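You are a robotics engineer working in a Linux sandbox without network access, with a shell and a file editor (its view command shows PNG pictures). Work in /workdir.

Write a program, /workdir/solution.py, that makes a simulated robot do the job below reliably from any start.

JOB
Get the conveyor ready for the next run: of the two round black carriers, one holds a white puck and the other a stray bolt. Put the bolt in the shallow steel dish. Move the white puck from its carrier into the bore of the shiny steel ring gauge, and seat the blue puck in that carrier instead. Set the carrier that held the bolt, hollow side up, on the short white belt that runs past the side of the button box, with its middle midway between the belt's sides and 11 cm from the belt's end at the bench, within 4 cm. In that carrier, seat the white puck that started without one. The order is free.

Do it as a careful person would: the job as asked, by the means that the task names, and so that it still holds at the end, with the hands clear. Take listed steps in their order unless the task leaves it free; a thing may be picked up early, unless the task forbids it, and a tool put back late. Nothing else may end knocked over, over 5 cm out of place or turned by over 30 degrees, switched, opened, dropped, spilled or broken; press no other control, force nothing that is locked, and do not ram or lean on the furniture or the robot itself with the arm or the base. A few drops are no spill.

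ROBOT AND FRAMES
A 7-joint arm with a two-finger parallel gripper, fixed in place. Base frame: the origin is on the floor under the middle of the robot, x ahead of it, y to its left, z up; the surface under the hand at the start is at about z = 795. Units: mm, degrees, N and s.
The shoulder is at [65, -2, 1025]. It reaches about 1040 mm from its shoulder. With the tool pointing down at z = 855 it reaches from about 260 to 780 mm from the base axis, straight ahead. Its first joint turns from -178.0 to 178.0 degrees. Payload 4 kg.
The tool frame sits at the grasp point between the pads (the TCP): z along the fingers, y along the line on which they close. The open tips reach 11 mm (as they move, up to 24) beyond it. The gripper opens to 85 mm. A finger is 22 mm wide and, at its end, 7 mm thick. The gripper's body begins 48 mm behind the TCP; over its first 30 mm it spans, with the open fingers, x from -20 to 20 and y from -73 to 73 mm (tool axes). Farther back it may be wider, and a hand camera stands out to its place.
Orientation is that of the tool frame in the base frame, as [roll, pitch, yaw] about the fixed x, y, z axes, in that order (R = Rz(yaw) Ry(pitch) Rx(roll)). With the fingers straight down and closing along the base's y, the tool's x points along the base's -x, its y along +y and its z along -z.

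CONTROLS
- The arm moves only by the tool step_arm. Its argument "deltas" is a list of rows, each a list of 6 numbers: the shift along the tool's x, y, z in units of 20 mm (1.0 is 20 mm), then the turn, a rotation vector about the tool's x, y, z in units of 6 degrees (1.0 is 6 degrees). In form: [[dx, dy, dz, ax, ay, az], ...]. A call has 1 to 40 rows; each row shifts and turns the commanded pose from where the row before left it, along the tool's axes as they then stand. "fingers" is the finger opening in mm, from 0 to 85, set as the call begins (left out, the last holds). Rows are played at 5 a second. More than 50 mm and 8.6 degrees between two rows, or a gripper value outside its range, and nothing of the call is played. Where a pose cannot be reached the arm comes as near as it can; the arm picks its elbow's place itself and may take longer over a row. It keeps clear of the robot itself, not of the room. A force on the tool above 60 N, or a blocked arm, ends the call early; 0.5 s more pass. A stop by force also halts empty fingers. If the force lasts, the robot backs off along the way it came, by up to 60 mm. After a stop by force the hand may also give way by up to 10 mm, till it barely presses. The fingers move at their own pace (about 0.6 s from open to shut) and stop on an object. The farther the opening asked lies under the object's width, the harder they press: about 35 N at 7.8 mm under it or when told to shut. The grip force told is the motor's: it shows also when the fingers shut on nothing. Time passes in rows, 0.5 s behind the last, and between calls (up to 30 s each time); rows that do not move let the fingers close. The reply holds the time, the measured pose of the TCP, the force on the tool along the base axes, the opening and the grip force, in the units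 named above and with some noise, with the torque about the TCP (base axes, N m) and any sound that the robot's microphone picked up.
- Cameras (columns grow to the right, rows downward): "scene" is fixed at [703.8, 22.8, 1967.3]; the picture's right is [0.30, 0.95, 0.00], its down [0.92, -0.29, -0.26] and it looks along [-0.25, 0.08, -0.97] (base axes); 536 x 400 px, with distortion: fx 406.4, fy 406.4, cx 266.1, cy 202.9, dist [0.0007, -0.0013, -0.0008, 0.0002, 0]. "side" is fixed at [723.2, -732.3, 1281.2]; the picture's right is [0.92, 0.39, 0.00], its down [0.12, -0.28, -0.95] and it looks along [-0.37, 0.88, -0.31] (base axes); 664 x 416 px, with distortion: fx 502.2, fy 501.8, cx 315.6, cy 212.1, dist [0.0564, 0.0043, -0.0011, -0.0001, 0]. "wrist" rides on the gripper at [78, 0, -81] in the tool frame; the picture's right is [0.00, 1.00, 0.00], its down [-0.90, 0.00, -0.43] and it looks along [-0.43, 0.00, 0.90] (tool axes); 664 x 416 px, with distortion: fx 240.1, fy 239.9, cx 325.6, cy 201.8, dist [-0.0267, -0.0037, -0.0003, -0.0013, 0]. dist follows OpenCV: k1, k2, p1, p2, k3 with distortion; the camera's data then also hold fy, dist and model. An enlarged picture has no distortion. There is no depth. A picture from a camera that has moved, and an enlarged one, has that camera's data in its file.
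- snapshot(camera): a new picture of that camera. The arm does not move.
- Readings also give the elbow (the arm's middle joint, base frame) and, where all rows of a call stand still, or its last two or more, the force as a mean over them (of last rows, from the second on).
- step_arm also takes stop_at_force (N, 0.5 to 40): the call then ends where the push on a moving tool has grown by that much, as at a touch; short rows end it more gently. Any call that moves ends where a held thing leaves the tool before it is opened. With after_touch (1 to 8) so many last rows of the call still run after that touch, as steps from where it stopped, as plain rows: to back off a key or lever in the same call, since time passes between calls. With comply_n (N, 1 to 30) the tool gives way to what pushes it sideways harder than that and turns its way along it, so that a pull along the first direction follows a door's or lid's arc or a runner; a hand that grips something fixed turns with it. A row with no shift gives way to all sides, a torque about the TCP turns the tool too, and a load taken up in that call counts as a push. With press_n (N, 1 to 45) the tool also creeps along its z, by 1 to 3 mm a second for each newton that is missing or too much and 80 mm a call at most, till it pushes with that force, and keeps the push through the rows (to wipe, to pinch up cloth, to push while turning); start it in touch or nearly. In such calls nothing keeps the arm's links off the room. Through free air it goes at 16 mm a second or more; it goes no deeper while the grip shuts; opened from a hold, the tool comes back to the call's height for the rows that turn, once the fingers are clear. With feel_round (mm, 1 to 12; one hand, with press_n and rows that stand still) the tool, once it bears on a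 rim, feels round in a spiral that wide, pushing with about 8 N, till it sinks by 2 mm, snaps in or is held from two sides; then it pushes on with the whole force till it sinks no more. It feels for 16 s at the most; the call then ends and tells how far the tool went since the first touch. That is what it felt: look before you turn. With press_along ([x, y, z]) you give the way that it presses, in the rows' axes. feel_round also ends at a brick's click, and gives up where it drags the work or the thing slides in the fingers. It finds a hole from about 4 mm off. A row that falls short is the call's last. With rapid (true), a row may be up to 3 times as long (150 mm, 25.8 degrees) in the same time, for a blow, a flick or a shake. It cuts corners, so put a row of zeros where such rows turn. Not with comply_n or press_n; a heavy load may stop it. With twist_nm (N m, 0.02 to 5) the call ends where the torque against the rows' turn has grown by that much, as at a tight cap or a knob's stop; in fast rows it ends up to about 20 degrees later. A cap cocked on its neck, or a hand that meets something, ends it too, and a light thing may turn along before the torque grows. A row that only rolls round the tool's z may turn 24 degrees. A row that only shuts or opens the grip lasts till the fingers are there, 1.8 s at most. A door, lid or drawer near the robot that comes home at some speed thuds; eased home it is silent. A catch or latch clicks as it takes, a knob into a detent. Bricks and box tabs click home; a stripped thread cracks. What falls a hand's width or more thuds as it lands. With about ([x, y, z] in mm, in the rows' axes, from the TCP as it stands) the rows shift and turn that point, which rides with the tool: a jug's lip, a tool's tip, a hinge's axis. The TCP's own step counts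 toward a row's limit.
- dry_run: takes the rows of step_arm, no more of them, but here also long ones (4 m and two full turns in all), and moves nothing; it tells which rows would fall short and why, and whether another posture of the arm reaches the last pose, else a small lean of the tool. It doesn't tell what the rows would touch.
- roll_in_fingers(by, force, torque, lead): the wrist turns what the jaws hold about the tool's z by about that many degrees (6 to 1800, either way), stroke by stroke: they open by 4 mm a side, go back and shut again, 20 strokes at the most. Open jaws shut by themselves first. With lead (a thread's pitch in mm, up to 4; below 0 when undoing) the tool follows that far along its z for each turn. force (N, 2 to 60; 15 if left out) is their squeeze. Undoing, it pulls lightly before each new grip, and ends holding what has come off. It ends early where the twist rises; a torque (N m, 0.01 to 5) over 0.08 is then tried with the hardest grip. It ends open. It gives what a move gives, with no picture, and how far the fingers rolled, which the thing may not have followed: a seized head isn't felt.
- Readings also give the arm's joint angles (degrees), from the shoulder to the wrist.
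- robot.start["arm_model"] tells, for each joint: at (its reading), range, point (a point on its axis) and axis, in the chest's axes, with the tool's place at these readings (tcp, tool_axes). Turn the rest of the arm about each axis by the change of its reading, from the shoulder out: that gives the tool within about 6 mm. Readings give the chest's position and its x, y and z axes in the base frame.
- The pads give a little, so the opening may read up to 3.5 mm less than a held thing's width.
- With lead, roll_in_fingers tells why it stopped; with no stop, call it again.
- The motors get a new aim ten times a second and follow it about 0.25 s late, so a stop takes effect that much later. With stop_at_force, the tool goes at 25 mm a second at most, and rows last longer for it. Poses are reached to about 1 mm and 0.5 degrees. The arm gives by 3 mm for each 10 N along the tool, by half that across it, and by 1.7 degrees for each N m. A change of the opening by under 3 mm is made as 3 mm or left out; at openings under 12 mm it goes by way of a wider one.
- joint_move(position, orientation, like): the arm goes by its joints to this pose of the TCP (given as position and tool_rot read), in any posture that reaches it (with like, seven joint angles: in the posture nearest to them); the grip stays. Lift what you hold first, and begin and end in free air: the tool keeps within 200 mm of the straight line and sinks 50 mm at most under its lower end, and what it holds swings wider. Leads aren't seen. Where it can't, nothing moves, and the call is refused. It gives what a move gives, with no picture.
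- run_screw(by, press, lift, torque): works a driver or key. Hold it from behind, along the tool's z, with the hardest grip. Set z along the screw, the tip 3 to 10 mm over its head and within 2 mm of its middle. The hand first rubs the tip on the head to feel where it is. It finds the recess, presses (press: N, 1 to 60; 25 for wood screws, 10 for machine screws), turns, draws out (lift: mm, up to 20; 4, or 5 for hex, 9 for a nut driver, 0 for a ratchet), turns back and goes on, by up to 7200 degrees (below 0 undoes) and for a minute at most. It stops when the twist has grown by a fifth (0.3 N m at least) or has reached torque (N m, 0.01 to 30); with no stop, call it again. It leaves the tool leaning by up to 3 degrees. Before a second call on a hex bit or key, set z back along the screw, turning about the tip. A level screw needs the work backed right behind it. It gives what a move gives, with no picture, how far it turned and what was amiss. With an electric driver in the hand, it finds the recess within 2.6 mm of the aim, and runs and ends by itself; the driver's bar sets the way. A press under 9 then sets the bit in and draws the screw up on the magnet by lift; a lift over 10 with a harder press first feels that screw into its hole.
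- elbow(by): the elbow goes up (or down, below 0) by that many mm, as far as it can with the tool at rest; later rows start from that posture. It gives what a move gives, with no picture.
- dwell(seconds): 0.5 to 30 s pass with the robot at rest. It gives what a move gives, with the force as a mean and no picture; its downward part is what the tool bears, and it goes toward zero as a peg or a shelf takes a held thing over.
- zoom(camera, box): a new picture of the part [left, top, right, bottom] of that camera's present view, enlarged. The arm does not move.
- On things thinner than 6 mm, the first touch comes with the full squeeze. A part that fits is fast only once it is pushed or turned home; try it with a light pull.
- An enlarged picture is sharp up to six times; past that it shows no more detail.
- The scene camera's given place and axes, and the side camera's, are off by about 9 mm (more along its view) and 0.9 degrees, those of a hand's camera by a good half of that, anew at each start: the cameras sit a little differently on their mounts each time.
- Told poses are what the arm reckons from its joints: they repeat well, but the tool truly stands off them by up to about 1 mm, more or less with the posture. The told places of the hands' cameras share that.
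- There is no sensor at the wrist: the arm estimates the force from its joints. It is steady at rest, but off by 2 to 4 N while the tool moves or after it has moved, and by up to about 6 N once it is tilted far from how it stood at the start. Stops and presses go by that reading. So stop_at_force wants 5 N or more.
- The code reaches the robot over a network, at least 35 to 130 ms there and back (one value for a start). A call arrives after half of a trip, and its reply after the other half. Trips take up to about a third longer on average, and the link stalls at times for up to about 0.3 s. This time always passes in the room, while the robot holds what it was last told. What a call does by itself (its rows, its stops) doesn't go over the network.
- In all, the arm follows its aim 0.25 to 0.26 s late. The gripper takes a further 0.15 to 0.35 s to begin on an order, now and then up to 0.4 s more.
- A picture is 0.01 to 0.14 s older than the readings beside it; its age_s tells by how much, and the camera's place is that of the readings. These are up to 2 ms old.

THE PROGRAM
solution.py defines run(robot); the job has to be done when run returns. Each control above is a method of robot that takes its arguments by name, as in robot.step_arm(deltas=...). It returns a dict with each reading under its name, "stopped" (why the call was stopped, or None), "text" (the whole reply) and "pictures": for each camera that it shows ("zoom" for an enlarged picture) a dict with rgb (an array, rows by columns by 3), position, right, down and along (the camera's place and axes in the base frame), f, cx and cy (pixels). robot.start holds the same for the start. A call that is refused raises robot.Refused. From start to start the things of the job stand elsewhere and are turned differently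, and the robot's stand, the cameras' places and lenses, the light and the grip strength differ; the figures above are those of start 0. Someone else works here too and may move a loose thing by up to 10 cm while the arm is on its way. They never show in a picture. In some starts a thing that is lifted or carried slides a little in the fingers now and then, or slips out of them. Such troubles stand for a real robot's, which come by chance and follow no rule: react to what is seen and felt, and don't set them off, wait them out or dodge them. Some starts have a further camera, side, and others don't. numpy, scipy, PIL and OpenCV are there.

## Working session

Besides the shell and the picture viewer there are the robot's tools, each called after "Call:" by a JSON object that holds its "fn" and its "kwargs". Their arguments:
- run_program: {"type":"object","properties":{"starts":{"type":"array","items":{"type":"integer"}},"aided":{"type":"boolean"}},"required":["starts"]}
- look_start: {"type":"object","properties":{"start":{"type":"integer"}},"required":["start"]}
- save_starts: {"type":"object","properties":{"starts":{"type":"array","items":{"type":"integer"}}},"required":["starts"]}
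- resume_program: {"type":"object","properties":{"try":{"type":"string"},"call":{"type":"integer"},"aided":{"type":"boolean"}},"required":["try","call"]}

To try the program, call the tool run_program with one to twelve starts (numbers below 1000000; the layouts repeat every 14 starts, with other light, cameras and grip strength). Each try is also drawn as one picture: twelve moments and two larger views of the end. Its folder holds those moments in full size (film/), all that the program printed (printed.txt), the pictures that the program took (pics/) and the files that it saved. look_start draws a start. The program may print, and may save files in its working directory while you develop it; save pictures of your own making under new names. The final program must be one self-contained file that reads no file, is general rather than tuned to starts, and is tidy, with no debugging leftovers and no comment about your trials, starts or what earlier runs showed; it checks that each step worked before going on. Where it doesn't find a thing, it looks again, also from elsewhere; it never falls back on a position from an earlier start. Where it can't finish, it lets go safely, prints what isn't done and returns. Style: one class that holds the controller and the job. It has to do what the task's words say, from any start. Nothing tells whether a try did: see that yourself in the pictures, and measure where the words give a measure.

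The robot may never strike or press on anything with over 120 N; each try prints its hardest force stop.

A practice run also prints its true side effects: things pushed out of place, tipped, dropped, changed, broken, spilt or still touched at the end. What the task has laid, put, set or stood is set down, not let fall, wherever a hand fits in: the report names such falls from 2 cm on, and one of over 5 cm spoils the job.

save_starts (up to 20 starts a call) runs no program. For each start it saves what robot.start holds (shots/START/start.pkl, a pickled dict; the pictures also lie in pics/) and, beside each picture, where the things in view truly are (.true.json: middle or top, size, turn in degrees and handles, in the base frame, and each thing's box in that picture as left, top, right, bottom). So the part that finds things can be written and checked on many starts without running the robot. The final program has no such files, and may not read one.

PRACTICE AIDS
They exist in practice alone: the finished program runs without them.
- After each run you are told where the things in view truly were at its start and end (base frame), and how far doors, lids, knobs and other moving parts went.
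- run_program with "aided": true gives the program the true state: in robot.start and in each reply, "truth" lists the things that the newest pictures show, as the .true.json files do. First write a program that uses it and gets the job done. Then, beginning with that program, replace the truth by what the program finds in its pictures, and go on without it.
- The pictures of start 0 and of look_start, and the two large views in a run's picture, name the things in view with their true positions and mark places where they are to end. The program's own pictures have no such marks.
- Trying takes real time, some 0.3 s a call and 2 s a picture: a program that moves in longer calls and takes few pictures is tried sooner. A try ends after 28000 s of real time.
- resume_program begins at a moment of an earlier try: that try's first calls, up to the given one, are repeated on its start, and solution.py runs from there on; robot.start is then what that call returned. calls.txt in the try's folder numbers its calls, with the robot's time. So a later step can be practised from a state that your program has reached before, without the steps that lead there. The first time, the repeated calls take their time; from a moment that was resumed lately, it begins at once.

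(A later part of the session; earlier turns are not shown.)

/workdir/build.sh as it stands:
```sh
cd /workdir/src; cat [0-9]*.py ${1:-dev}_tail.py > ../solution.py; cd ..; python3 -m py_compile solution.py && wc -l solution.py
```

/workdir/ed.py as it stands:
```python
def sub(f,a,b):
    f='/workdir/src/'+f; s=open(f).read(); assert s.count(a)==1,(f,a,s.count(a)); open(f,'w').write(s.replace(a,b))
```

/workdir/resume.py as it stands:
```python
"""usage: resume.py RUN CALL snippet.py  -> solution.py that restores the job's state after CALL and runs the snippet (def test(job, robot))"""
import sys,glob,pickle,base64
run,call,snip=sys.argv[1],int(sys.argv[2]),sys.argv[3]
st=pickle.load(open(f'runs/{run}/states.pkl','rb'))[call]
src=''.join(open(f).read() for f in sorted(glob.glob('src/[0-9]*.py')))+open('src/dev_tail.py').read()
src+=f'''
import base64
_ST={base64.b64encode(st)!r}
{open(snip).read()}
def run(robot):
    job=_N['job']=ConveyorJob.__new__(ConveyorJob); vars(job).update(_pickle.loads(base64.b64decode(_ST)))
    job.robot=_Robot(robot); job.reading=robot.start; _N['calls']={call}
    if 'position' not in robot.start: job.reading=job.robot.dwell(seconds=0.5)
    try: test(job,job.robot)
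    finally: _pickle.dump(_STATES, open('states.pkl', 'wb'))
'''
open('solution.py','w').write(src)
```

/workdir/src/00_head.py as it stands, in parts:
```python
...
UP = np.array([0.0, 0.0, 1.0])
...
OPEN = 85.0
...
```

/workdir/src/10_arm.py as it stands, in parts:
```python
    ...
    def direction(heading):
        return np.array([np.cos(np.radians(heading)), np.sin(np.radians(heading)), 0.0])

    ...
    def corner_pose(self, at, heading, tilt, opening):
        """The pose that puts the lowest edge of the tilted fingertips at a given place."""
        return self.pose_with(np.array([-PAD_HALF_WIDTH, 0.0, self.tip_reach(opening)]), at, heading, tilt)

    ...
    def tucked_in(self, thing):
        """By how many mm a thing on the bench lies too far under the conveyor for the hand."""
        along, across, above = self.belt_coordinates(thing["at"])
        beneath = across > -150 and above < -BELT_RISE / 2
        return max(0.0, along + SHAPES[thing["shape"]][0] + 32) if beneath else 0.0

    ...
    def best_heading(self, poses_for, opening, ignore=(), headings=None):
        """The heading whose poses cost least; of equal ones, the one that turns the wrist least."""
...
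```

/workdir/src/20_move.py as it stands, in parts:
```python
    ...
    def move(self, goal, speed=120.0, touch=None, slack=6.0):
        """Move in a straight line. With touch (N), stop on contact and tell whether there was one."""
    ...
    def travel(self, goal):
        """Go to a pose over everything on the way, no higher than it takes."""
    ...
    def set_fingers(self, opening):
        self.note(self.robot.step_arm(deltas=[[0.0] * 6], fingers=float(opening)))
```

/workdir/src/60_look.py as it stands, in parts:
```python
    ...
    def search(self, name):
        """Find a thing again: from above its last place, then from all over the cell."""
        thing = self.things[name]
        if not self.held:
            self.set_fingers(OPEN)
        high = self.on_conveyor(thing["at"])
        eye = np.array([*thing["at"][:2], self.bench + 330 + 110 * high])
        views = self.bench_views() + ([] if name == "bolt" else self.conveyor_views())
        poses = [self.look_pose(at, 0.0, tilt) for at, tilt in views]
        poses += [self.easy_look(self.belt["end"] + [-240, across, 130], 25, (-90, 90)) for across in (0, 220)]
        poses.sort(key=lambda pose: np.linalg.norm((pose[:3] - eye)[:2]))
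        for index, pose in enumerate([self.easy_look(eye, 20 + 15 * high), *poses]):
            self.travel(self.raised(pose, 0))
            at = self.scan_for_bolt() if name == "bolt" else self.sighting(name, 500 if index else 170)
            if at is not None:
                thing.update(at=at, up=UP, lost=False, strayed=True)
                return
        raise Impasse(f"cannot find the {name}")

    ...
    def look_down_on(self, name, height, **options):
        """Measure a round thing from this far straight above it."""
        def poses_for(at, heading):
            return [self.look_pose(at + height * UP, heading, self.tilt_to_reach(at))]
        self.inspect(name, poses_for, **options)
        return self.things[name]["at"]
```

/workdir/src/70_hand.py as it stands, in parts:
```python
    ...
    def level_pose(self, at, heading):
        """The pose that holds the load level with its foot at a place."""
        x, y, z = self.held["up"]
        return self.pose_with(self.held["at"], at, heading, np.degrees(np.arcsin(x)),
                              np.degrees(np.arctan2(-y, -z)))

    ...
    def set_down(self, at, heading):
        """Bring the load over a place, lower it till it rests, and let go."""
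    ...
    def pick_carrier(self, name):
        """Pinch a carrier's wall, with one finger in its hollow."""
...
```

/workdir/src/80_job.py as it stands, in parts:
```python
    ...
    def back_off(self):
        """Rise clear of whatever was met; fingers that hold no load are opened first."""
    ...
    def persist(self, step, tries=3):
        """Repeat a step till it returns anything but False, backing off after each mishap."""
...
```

Call:
{"fn": "resume_program", "kwargs": {"try": "016_start18", "call": 166, "aided": true}}

```text
start 18: the program ran to its end; ended at 666 s after 212 calls; force stops 0; side effects: none; picture: runs/019_start18/film.png
truly, at the start (base frame, mm): bolt middle [391.0, 90.0, 812.0], turned -90.0 degrees; scrap dish top [449.0, 530.0, 799.0], turned 58.0 degrees; puck middle [746.0, 364.0, 963.0], turned -90.0 degrees; ring gauge bore top [390.0, 266.0, 795.0], turned 55.0 degrees; puck middle [213.0, 127.0, 804.0], turned 46.0 degrees; carrier top [746.0, 364.0, 953.0], turned -90.0 degrees; puck carrier middle [391.0, 90.0, 801.0], turned -90.0 degrees; cross belt start top [750.0, 160.0, 945.0], turned -90.0 degrees; puck middle [545.0, 98.0, 804.0], turned 4.0 degrees; carrier top [391.0, 90.0, 803.0], turned -90.0 degrees; ring gauge middle [390.0, 266.0, 802.0], turned 55.0 degrees
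truly, at the end (base frame, mm): bolt middle [450.0, 535.0, 808.0], turned -121.0 degrees; scrap dish top [449.0, 530.0, 799.0], turned 58.0 degrees; puck middle [533.0, 381.0, 804.0], turned -17.0 degrees; ring gauge bore top [390.0, 266.0, 795.0], turned 55.0 degrees; puck middle [213.0, 127.0, 804.0], turned 46.0 degrees; carrier top [746.0, 364.0, 953.0], turned -90.0 degrees; puck carrier middle [737.0, 165.0, 951.0], turned 33.0 degrees; cross belt start top [750.0, 160.0, 945.0], turned -90.0 degrees; puck middle [737.0, 164.0, 962.0], turned -43.0 degrees; carrier top [737.0, 165.0, 953.0], turned 33.0 degrees; ring gauge middle [390.0, 266.0, 802.0], turned 55.0 degrees; plain steel dish middle [449.0, 530.0, 811.0], turned 58.0 degrees; puck carrier middle [746.0, 364.0, 952.0], turned -90.0 degrees
truly, parts that move: start button slides from 0 (shut) to 4 (open) mm: -0 at the start, -0 to -0 on the way, -0 at the end
Trouble: the carried white puck lay under the conveyor and had to be drawn out.
Trouble: the carried white puck lay under the conveyor and had to be drawn out.
pushed to 613
Trouble: the carried white puck lay under the conveyor and had to be drawn out.
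pushed to 640
Trouble: the carried white puck lay under the conveyor and had to be drawn out.
Trouble: the carried white puck lay under the conveyor and had to be drawn out.
pushed to 660
Trouble: the carried white puck lay under the conveyor and had to be drawn out.
Trouble: the carried white puck lay under the conveyor and had to be drawn out.
Trouble: the carried white puck lay under the conveyor and had to be drawn out.
```

```bash
cd /workdir && grep "sighting\|press_n\|> draw\|force': 20\|!!\|> grip\|fit_out" $(ls -d runs/019*)/dev.log | sed -e "s/'press_along.*}//" | cut -c1-200
```

```text
    sighting (170) -> [635.78 379.35 795.  ]
  > draw_out (carried white puck) call 169
    fit_outline ({shape=puck at=[635.78 379.35 795.  ] up=[0. 0. 1.]}, 14, 8.00) -> {shape=puck at=[633.86 379.16 794.94] up=[-0.  0.  1.] support=0.67}
    #177 step_arm {'press_n': 8,  t 293.3 [505.7, 379.5, 819.8] [-179.6, -40.8, -0.4] F [8.5, 1.8, 8.7] w 0.0 25.0  
  !! Mishap('the carried white puck lay under the conveyor and had to be drawn out')
    sighting (170) -> None
    sighting (500) -> [605.86 379.16 795.  ]
  > draw_out (carried white puck) call 186
    fit_outline ({shape=puck at=[605.86 379.16 795.  ] up=[0. 0. 1.] support=0.67}, 14, 8.00) -> {shape=puck at=[606.66 379.55 796.34] up=[ 0. -0.  1.] support=0.87}
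    > grip (carried white puck, 70, 80) call 193
  !! Mishap('the carried white puck lay under the conveyor and had to be drawn out')
    sighting (170) -> [533.46 379.35 795.  ]
  fit_outline ({shape=puck at=[533.46 379.35 795.  ] up=[0. 0. 1.]}, 10.00, 8.00) -> {shape=puck at=[533.5  379.58 796.53] up=[0. 0. 1.] support=1.00}
  fit_outline ({shape=puck at=[533.5  379.58 796.53] up=[0. 0. 1.] support=1.00}, 10.00, 8.00) -> {shape=puck at=[533.35 379.32 796.49] up=[ 0. -0.  1.] support=1.00}
#216 step_arm {'stop_at_force': 20} t 362.2 [549.9, 379.4, 823.9] [179.8, -44.9, 0.2] F [2.8, 1.0, -0.1] w 0.0 25.0  
    sighting (170) -> [611.   379.32 795.  ]
  > draw_out (carried white puck) call 221
    fit_outline ({shape=puck at=[611.   379.32 795.  ] up=[0. 0. 1.] support=1.00}, 14, 8.00) -> {shape=puck at=[610.67 379.96 796.49] up=[-0. -0.  1.] support=0.82}
    > grip (carried white puck, 70, 80) call 228
  !! Mishap('the carried white puck lay under the conveyor and had to be drawn out')
    sighting (170) -> [533.17 379.96 795.  ]
  fit_outline ({shape=puck at=[533.17 379.96 795.  ] up=[0. 0. 1.]}, 10.00, 8.00) -> {shape=puck at=[533.34 380.53 796.58] up=[-0. -0.  1.] support=1.00}
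  fit_outline ({shape=puck at=[533.34 380.53 796.58] up=[0. 0. 1.] support=1.00}, 10.00, 8.00) -> {shape=puck at=[533.2  380.24 796.42] up=[-0.  0.  1.] support=1.00}
#251 step_arm {'stop_at_force': 20} t 427.8 [576.9, 380.1, 824.7] [-179.8, -45.1, -0.3] F [1.3, -0.5, -0.7] w 0.0 22.6  
    sighting (170) -> None
    sighting (500) -> [638.   380.24 795.  ]
  > draw_out (carried white puck) call 258
    fit_outline ({shape=puck at=[638.   380.24 795.  ] up=[0. 0. 1.] support=1.00}, 14, 8.00) -> {shape=puck at=[637.01 377.96 794.12] up=[ 0. -0.  1.] support=0.76}
    #267 step_arm {'press_n': 8,  t 461.5 [504.1, 378.2, 819.3] [-179.8, -45.7, -0.4] F [6.5, 0.7, 7.5] w 0.0 22.3  
  !! Mishap('the carried white puck lay under the conveyor and had to be drawn out')
    sighting (170) -> None
    sighting (500) -> [613.01 379.96 795.  ]
  > draw_out (carried white puck) call 276
    fit_outline ({shape=puck at=[613.01 379.96 795.  ] up=[0. 0. 1.] support=0.76}, 14, 8.00) -> {shape=puck at=[612.36 380.28 796.15] up=[0. 0. 1.] support=0.88}
    > grip (carried white puck, 70, 80) call 283
  !! Mishap('the carried white puck lay under the conveyor and had to be drawn out')
    sighting (170) -> [531.76 381.48 795.  ]
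  fit_outline ({shape=puck at=[531.76 381.48 795.  ] up=[0. 0. 1.]}, 10.00, 8.00) -> {shape=puck at=[532.25 380.32 796.7 ] up=[-0. -0.  1.] support=1.00}
  fit_outline ({shape=puck at=[532.25 380.32 796.7 ] up=[0. 0. 1.] support=1.00}, 10.00, 8.00) -> {shape=puck at=[531.98 380.21 796.33] up=[-0.  0.  1.] support=1.00}
#306 step_arm {'stop_at_force': 20} t 533.0 [596.8, 380.3, 824.5] [179.8, -44.7, -0.1] F [3.2, 0.3, -0.3] w 0.0 24.7  
    sighting (170) -> None
    sighting (500) -> None
    sighting (500) -> None
    sighting (500) -> None
    sighting (500) -> [652.   380.21 795.  ]
  > draw_out (carried white puck) call 319
    fit_outline ({shape=puck at=[652.   380.21 795.  ] up=[0. 0. 1.] support=1.00}, 14, 8.00) -> {shape=puck at=[656.63 379.64 795.15] up=[-0.  0.  1.] support=0.75}
    #328 step_arm {'press_n': 8,  t 577.6 [508.3, 378.8, 818.4] [-179.7, -50.9, -0.4] F [8.6, 1.0, 9.6] w 0.0 24.9  
  !! Mishap('the carried white puck lay under the conveyor and had to be drawn out')
    sighting (170) -> None
    sighting (500) -> [640.63 379.64 795.  ]
  > draw_out (carried white puck) call 337
    fit_outline ({shape=puck at=[640.63 379.64 795.  ] up=[0. 0. 1.] support=0.75}, 14, 8.00) -> {shape=puck at=[641.82 379.36 795.28] up=[-0.  0.  1.] support=0.72}
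    #346 step_arm {'press_n': 8,  t 613.8 [505.0, 379.6, 819.4] [-179.8, -45.6, -0.3] F [8.4, 1.3, 8.5] w 0.0 23.4  
  !! Mishap('the carried white puck lay under the conveyor and had to be drawn out')
    sighting (170) -> None
    sighting (500) -> [613.82 381.36 795.  ]
  > draw_out (carried white puck) call 355
    fit_outline ({shape=puck at=[613.82 381.36 795.  ] up=[0. 0. 1.] support=0.72}, 14, 8.00) -> {shape=puck at=[612.31 380.69 796.3 ] up=[ 0. -0.  1.] support=0.80}
    > grip (carried white puck, 70, 80) call 362
  !! Mishap('the carried white puck lay under the conveyor and had to be drawn out')
    sighting (170) -> [532.51 381.39 795.  ]
  fit_outline ({shape=puck at=[532.51 381.39 795.  ] up=[0. 0. 1.]}, 10.00, 8.00) -> {shape=puck at=[532.17 381.26 796.59] up=[-0.  0.  1.] support=1.00}
```

```bash
cd /workdir && python3 - <<'EOF'
from ed import sub
sub('60_look.py','''        eye = np.array([*thing["at"][:2], self.bench + 330 + 110 * high])
''','''        eye = np.array([*thing["at"][:2], self.bench + 330 + 110 * high])
        eye -= self.tucked_in(thing) * self.direction(self.belt["heading"])
''')
EOF
cat > snip2.py <<'EOF'
def test(job, robot):
    name = "bolt carrier"
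    job.back_off()
    job.persist(lambda: job.held or job.pick_carrier(name), 6)
    job.persist(lambda: job.held and job.set_down(np.array([520., 240, job.bench]), job.best_heading(lambda h: [job.level_pose(np.array([520., 240, job.bench]), h)], 12)))
    for goal in (590, 625, 660):
        t = job.things[name]; job.set_fingers(OPEN); t["at"] = job.look_down_on(name, 210)
        job.set_fingers(0)
        a = np.array([t["at"][0] - 85, t["at"][1], job.bench + 4]); b = np.array([goal - 50 - 10, t["at"][1], job.bench + 4])
        up = job.corner_pose(a + 90 * UP - [30, 0, 0], 0, 15, 0)
        job.travel(up); job.move(job.corner_pose(a + 35 * UP, 0, 35, 0)); job.move(job.corner_pose(a, 0, 35, 0)); job.move(job.corner_pose((a+b)/2, 0, 40, 0), speed=25, touch=20); job.move(job.corner_pose(b, 0, 45, 0), speed=25, touch=20)
        job.move(job.corner_pose(a + 45 * UP, 0, 35, 0)); job.move(up); t["lost"] = True; t["at"][0] = goal
        print('pushed to', goal)
        job.persist(lambda: job.look_down_on(name, 210) is None or True, 6)
EOF
python3 resume.py 016_start18 70 snip2.py
```

```text
(no output)
```

Call:
{"fn": "resume_program", "kwargs": {"try": "016_start18", "call": 70, "aided": true}}

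```text
start 18: the program crashed; ended at 171 s after 28 calls; force stops 0; side effects: ring gauge is still touched; picture: runs/020_start18/film.png
truly, at the start (base frame, mm): bolt middle [391.0, 90.0, 812.0], turned -90.0 degrees; scrap dish top [449.0, 530.0, 799.0], turned 58.0 degrees; puck middle [746.0, 364.0, 963.0], turned -90.0 degrees; ring gauge bore top [390.0, 266.0, 795.0], turned 55.0 degrees; puck middle [213.0, 127.0, 804.0], turned 46.0 degrees; carrier top [746.0, 364.0, 953.0], turned -90.0 degrees; puck carrier middle [391.0, 90.0, 801.0], turned -90.0 degrees; cross belt start top [750.0, 160.0, 945.0], turned -90.0 degrees; puck middle [545.0, 98.0, 804.0], turned 4.0 degrees; carrier top [391.0, 90.0, 803.0], turned -90.0 degrees; ring gauge middle [390.0, 266.0, 802.0], turned 55.0 degrees
truly, at the end (base frame, mm): bolt middle [450.0, 535.0, 808.0], turned -121.0 degrees; scrap dish top [449.0, 530.0, 799.0], turned 58.0 degrees; puck middle [746.0, 364.0, 963.0], turned -90.0 degrees; ring gauge bore top [390.0, 266.0, 795.0], turned 55.0 degrees; puck middle [213.0, 127.0, 804.0], turned 46.0 degrees; carrier top [746.0, 364.0, 953.0], turned -90.0 degrees; puck carrier middle [521.0, 242.0, 801.0], turned -40.0 degrees; cross belt start top [750.0, 160.0, 945.0], turned -90.0 degrees; puck middle [545.0, 98.0, 804.0], turned 4.0 degrees; carrier top [521.0, 242.0, 803.0], turned -40.0 degrees; ring gauge middle [390.0, 266.0, 802.0], turned 55.0 degrees; plain steel dish middle [449.0, 530.0, 811.0], turned 58.0 degrees; puck carrier middle [746.0, 364.0, 952.0], turned -90.0 degrees; start button middle [639.0, -105.0, 874.0], slid to -0.0 (shut 0.0, open 4.0)
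truly, parts that move: start button slides from 0 (shut) to 4 (open) mm: -0 at the start, -0 to -0 on the way, -0 at the end; stop button slides from 0 (shut) to 4 (open) mm: -0 at the start, -0 to -0 on the way, -0 at the end; direction switch turns from -30 (shut) to 30 (open) degrees: -30 at the start, -30 to -30 on the way, -30 at the end; reset button slides from 0 (shut) to 4 (open) mm: -0 at the start, -0 to -0 on the way, -0 at the end; jog button slides from 0 (shut) to 4 (open) mm: -0 at the start, -0 to -0 on the way, -0 at the end
Traceback (most recent call last):
  File "solution.py", line 1509, in run
    try: test(job,job.robot)
         ~~~~^^^^^^^^^^^^^^^
  File "solution.py", line 1500, in test
    job.travel(up); job.move(job.corner_pose(a + 35 * UP, 0, 35, 0)); job.move(job.corner_pose(a, 0, 35, 0)); job.move(job.corner_pose((a+b)/2, 0, 40, 0), speed=25, touch=20); job.move(job.corner_pose(b, 0, 45, 0), speed=25, touch=20)
                                                                      ~~~~~~~~^^^^^^^^^^^^^^^^^^^^^^^^^^^^^^
  File "solution.py", line 319, in move
    self.fall_short()
    ~~~~~~~~~~~~~~~^^
  File "solution.py", line 286, in fall_short
    raise trouble(f"the arm did not get there ({stopped or 'held back or out of reach'})")
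<run_path>.Mishap: the arm did not get there (held back or out of reach)
```

```bash
cd /workdir && grep "sighting\|press_n\|> draw\|force': 20\|!!\|> grip\|fit_out" $(ls -d runs/020*)/dev.log | sed -e "s/'press_along.*}//" -e 's/up=[^]]*]//g' | cut -c1-170
```

```text
      sighting (170) -> [390.05  90.3  795.  ]
    fit_outline ({shape=carrier at=[390.05  90.3  795.  ] }, 10.00, 8.00) -> {shape=carrier at=[390.18  90.14 795.05]  support=1.00}
  > grip (bolt carrier, 6, 17) call 82
  fit_outline ({shape=carrier at=[519.71 240.08 794.98] }, 10.00, 3.00) -> {shape=carrier at=[519.79 241.66 795.04]  support=1.00}
```

```bash
cd /workdir && sed -i 's/520., 240/520., 375/g' snip2.py && python3 resume.py 016_start18 70 snip2.py
```

```text
(no output)
```

Call:
{"fn": "resume_program", "kwargs": {"try": "016_start18", "call": 70, "aided": true}}

```text
start 18: the program ran to its end; ended at 369 s after 128 calls; force stops 0; side effects: none; picture: runs/021_start18/film.png
truly, at the start (base frame, mm): bolt middle [391.0, 90.0, 812.0], turned -90.0 degrees; scrap dish top [449.0, 530.0, 799.0], turned 58.0 degrees; puck middle [746.0, 364.0, 963.0], turned -90.0 degrees; ring gauge bore top [390.0, 266.0, 795.0], turned 55.0 degrees; puck middle [213.0, 127.0, 804.0], turned 46.0 degrees; carrier top [746.0, 364.0, 953.0], turned -90.0 degrees; puck carrier middle [391.0, 90.0, 801.0], turned -90.0 degrees; cross belt start top [750.0, 160.0, 945.0], turned -90.0 degrees; puck middle [545.0, 98.0, 804.0], turned 4.0 degrees; carrier top [391.0, 90.0, 803.0], turned -90.0 degrees; ring gauge middle [390.0, 266.0, 802.0], turned 55.0 degrees
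truly, at the end (base frame, mm): bolt middle [450.0, 535.0, 808.0], turned -121.0 degrees; scrap dish top [449.0, 530.0, 799.0], turned 58.0 degrees; puck middle [746.0, 364.0, 963.0], turned -90.0 degrees; ring gauge bore top [390.0, 266.0, 795.0], turned 55.0 degrees; puck middle [213.0, 127.0, 804.0], turned 46.0 degrees; carrier top [746.0, 364.0, 953.0], turned -90.0 degrees; puck carrier middle [538.0, 368.0, 801.0], turned -38.0 degrees; cross belt start top [750.0, 160.0, 945.0], turned -90.0 degrees; puck middle [545.0, 98.0, 804.0], turned 4.0 degrees; carrier top [538.0, 368.0, 803.0], turned -38.0 degrees; ring gauge middle [390.0, 266.0, 802.0], turned 55.0 degrees; plain steel dish middle [449.0, 530.0, 811.0], turned 58.0 degrees; puck carrier middle [746.0, 364.0, 952.0], turned -90.0 degrees
truly, parts that move: start button slides from 0 (shut) to 4 (open) mm: -0 at the start, -0 to -0 on the way, -0 at the end; stop button slides from 0 (shut) to 4 (open) mm: -0 at the start, -0 to -0 on the way, -0 at the end; direction switch turns from -30 (shut) to 30 (open) degrees: -30 at the start, -30 to -30 on the way, -30 at the end
pushed to 590
Trouble: the bolt carrier lay under the conveyor and had to be drawn out.
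pushed to 625
Trouble: the bolt carrier lay under the conveyor and had to be drawn out.
pushed to 660
Trouble: the bolt carrier lay under the conveyor and had to be drawn out.
```

```bash
cd /workdir && grep "sighting\|press_n\|> draw\|force': 20\|!!\|> grip\|fit_out" $(ls -d runs/021*)/dev.log | sed -e "s/'press_along.*}//" -e 's/up=[^]]*]//g' | cut -c1-170
```

```text
      sighting (170) -> [392.05  92.3  795.  ]
    fit_outline ({shape=carrier at=[392.05  92.3  795.  ] }, 10.00, 8.00) -> {shape=carrier at=[391.43  92.47 795.08]  support=1.00}
  > grip (bolt carrier, 6, 17) call 83
  fit_outline ({shape=carrier at=[520.67 375.9  795.56] }, 10.00, 3.00) -> {shape=carrier at=[520.49 377.4  794.92]  support=1.00}
#100 step_arm {'stop_at_force': 20} t 178.0 [475.6, 377.2, 824.9] [-179.8, -40.0, -0.3] F [1.9, -0.5, 0.1] w 0.0 24.6  
#101 step_arm {'stop_at_force': 20} t 180.5 [520.4, 377.2, 824.1] [-179.9, -44.8, -0.1] F [1.9, -0.2, 0.0] w 0.0 24.4  
    sighting (170) -> [586.  375.4 795. ]
  > draw_out (bolt carrier) call 106
    fit_outline ({shape=carrier at=[586.  375.4 795. ]  support=1.00}, 14, 8.00) -> {shape=carrier at=[586.73 375.89 794.86]  support=0.78}
    > grip (bolt carrier, 6, 17) call 113
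  !! Mishap('the bolt carrier lay under the conveyor and had to be drawn out')
    sighting (170) -> [522.35 376.91 795.  ]
  fit_outline ({shape=carrier at=[522.35 376.91 795.  ] }, 10.00, 8.00) -> {shape=carrier at=[521.62 377.38 794.91]  support=1.00}
  fit_outline ({shape=carrier at=[521.62 377.38 794.91]  support=1.00}, 10.00, 8.00) -> {shape=carrier at=[521.67 377.32 795.23]  support=0.99}
#137 step_arm {'stop_at_force': 20} t 243.9 [493.4, 377.2, 824.5] [-180.0, -39.6, -0.1] F [1.6, 1.2, -0.3] w 0.0 24.9  
#138 step_arm {'stop_at_force': 20} t 247.1 [555.9, 378.0, 823.9] [-180.0, -45.1, -0.1] F [2.1, 1.2, 1.0] w 0.0 24.6  
    sighting (170) -> [623.   375.32 795.  ]
  > draw_out (bolt carrier) call 143
    fit_outline ({shape=carrier at=[623.   375.32 795.  ]  support=0.99}, 14, 8.00) -> {shape=carrier at=[622.38 376.39 794.78]  support=0.76}
    > grip (bolt carrier, 6, 17) call 150
  !! Mishap('the bolt carrier lay under the conveyor and had to be drawn out')
    sighting (170) -> [520.75 379.85 795.  ]
  fit_outline ({shape=carrier at=[520.75 379.85 795.  ] }, 10.00, 8.00) -> {shape=carrier at=[519.89 378.44 795.03]  support=1.00}
  fit_outline ({shape=carrier at=[519.89 378.44 795.03]  support=1.00}, 10.00, 8.00) -> {shape=carrier at=[519.82 378.38 795.03]  support=1.00}
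#174 step_arm {'stop_at_force': 20} t 314.1 [510.5, 378.0, 824.6] [-179.9, -39.7, 0.0] F [2.3, -0.1, -1.0] w 0.0 25.1  
#175 step_arm {'stop_at_force': 20} t 318.1 [590.0, 378.2, 823.1] [-180.0, -45.0, 0.1] F [1.0, -0.8, -1.3] w 0.0 25.0  
    sighting (170) -> [654.   372.38 795.  ]
  > draw_out (bolt carrier) call 180
    fit_outline ({shape=carrier at=[654.   372.38 795.  ]  support=1.00}, 14, 8.00) -> {shape=carrier at=[653.38 372.5  794.42]  support=0.41}
    #189 step_arm {'press_n': 8,  t 352.9 [486.6, 372.0, 829.6] [180.0, -55.5, -0.3] F [6.7, 0.8, 7.6] w 0.0 20.9  
  !! Mishap('the bolt carrier lay under the conveyor and had to be drawn out')
    sighting (170) -> [535.38 368.5  795.  ]
  fit_outline ({shape=carrier at=[535.38 368.5  795.  ]  support=0.41}, 10.00, 8.00) -> {shape=carrier at=[536.29 368.56 794.92]  support=1.00}
```

```bash
cd /workdir && sh build.sh
```

```text
1486 solution.py
```

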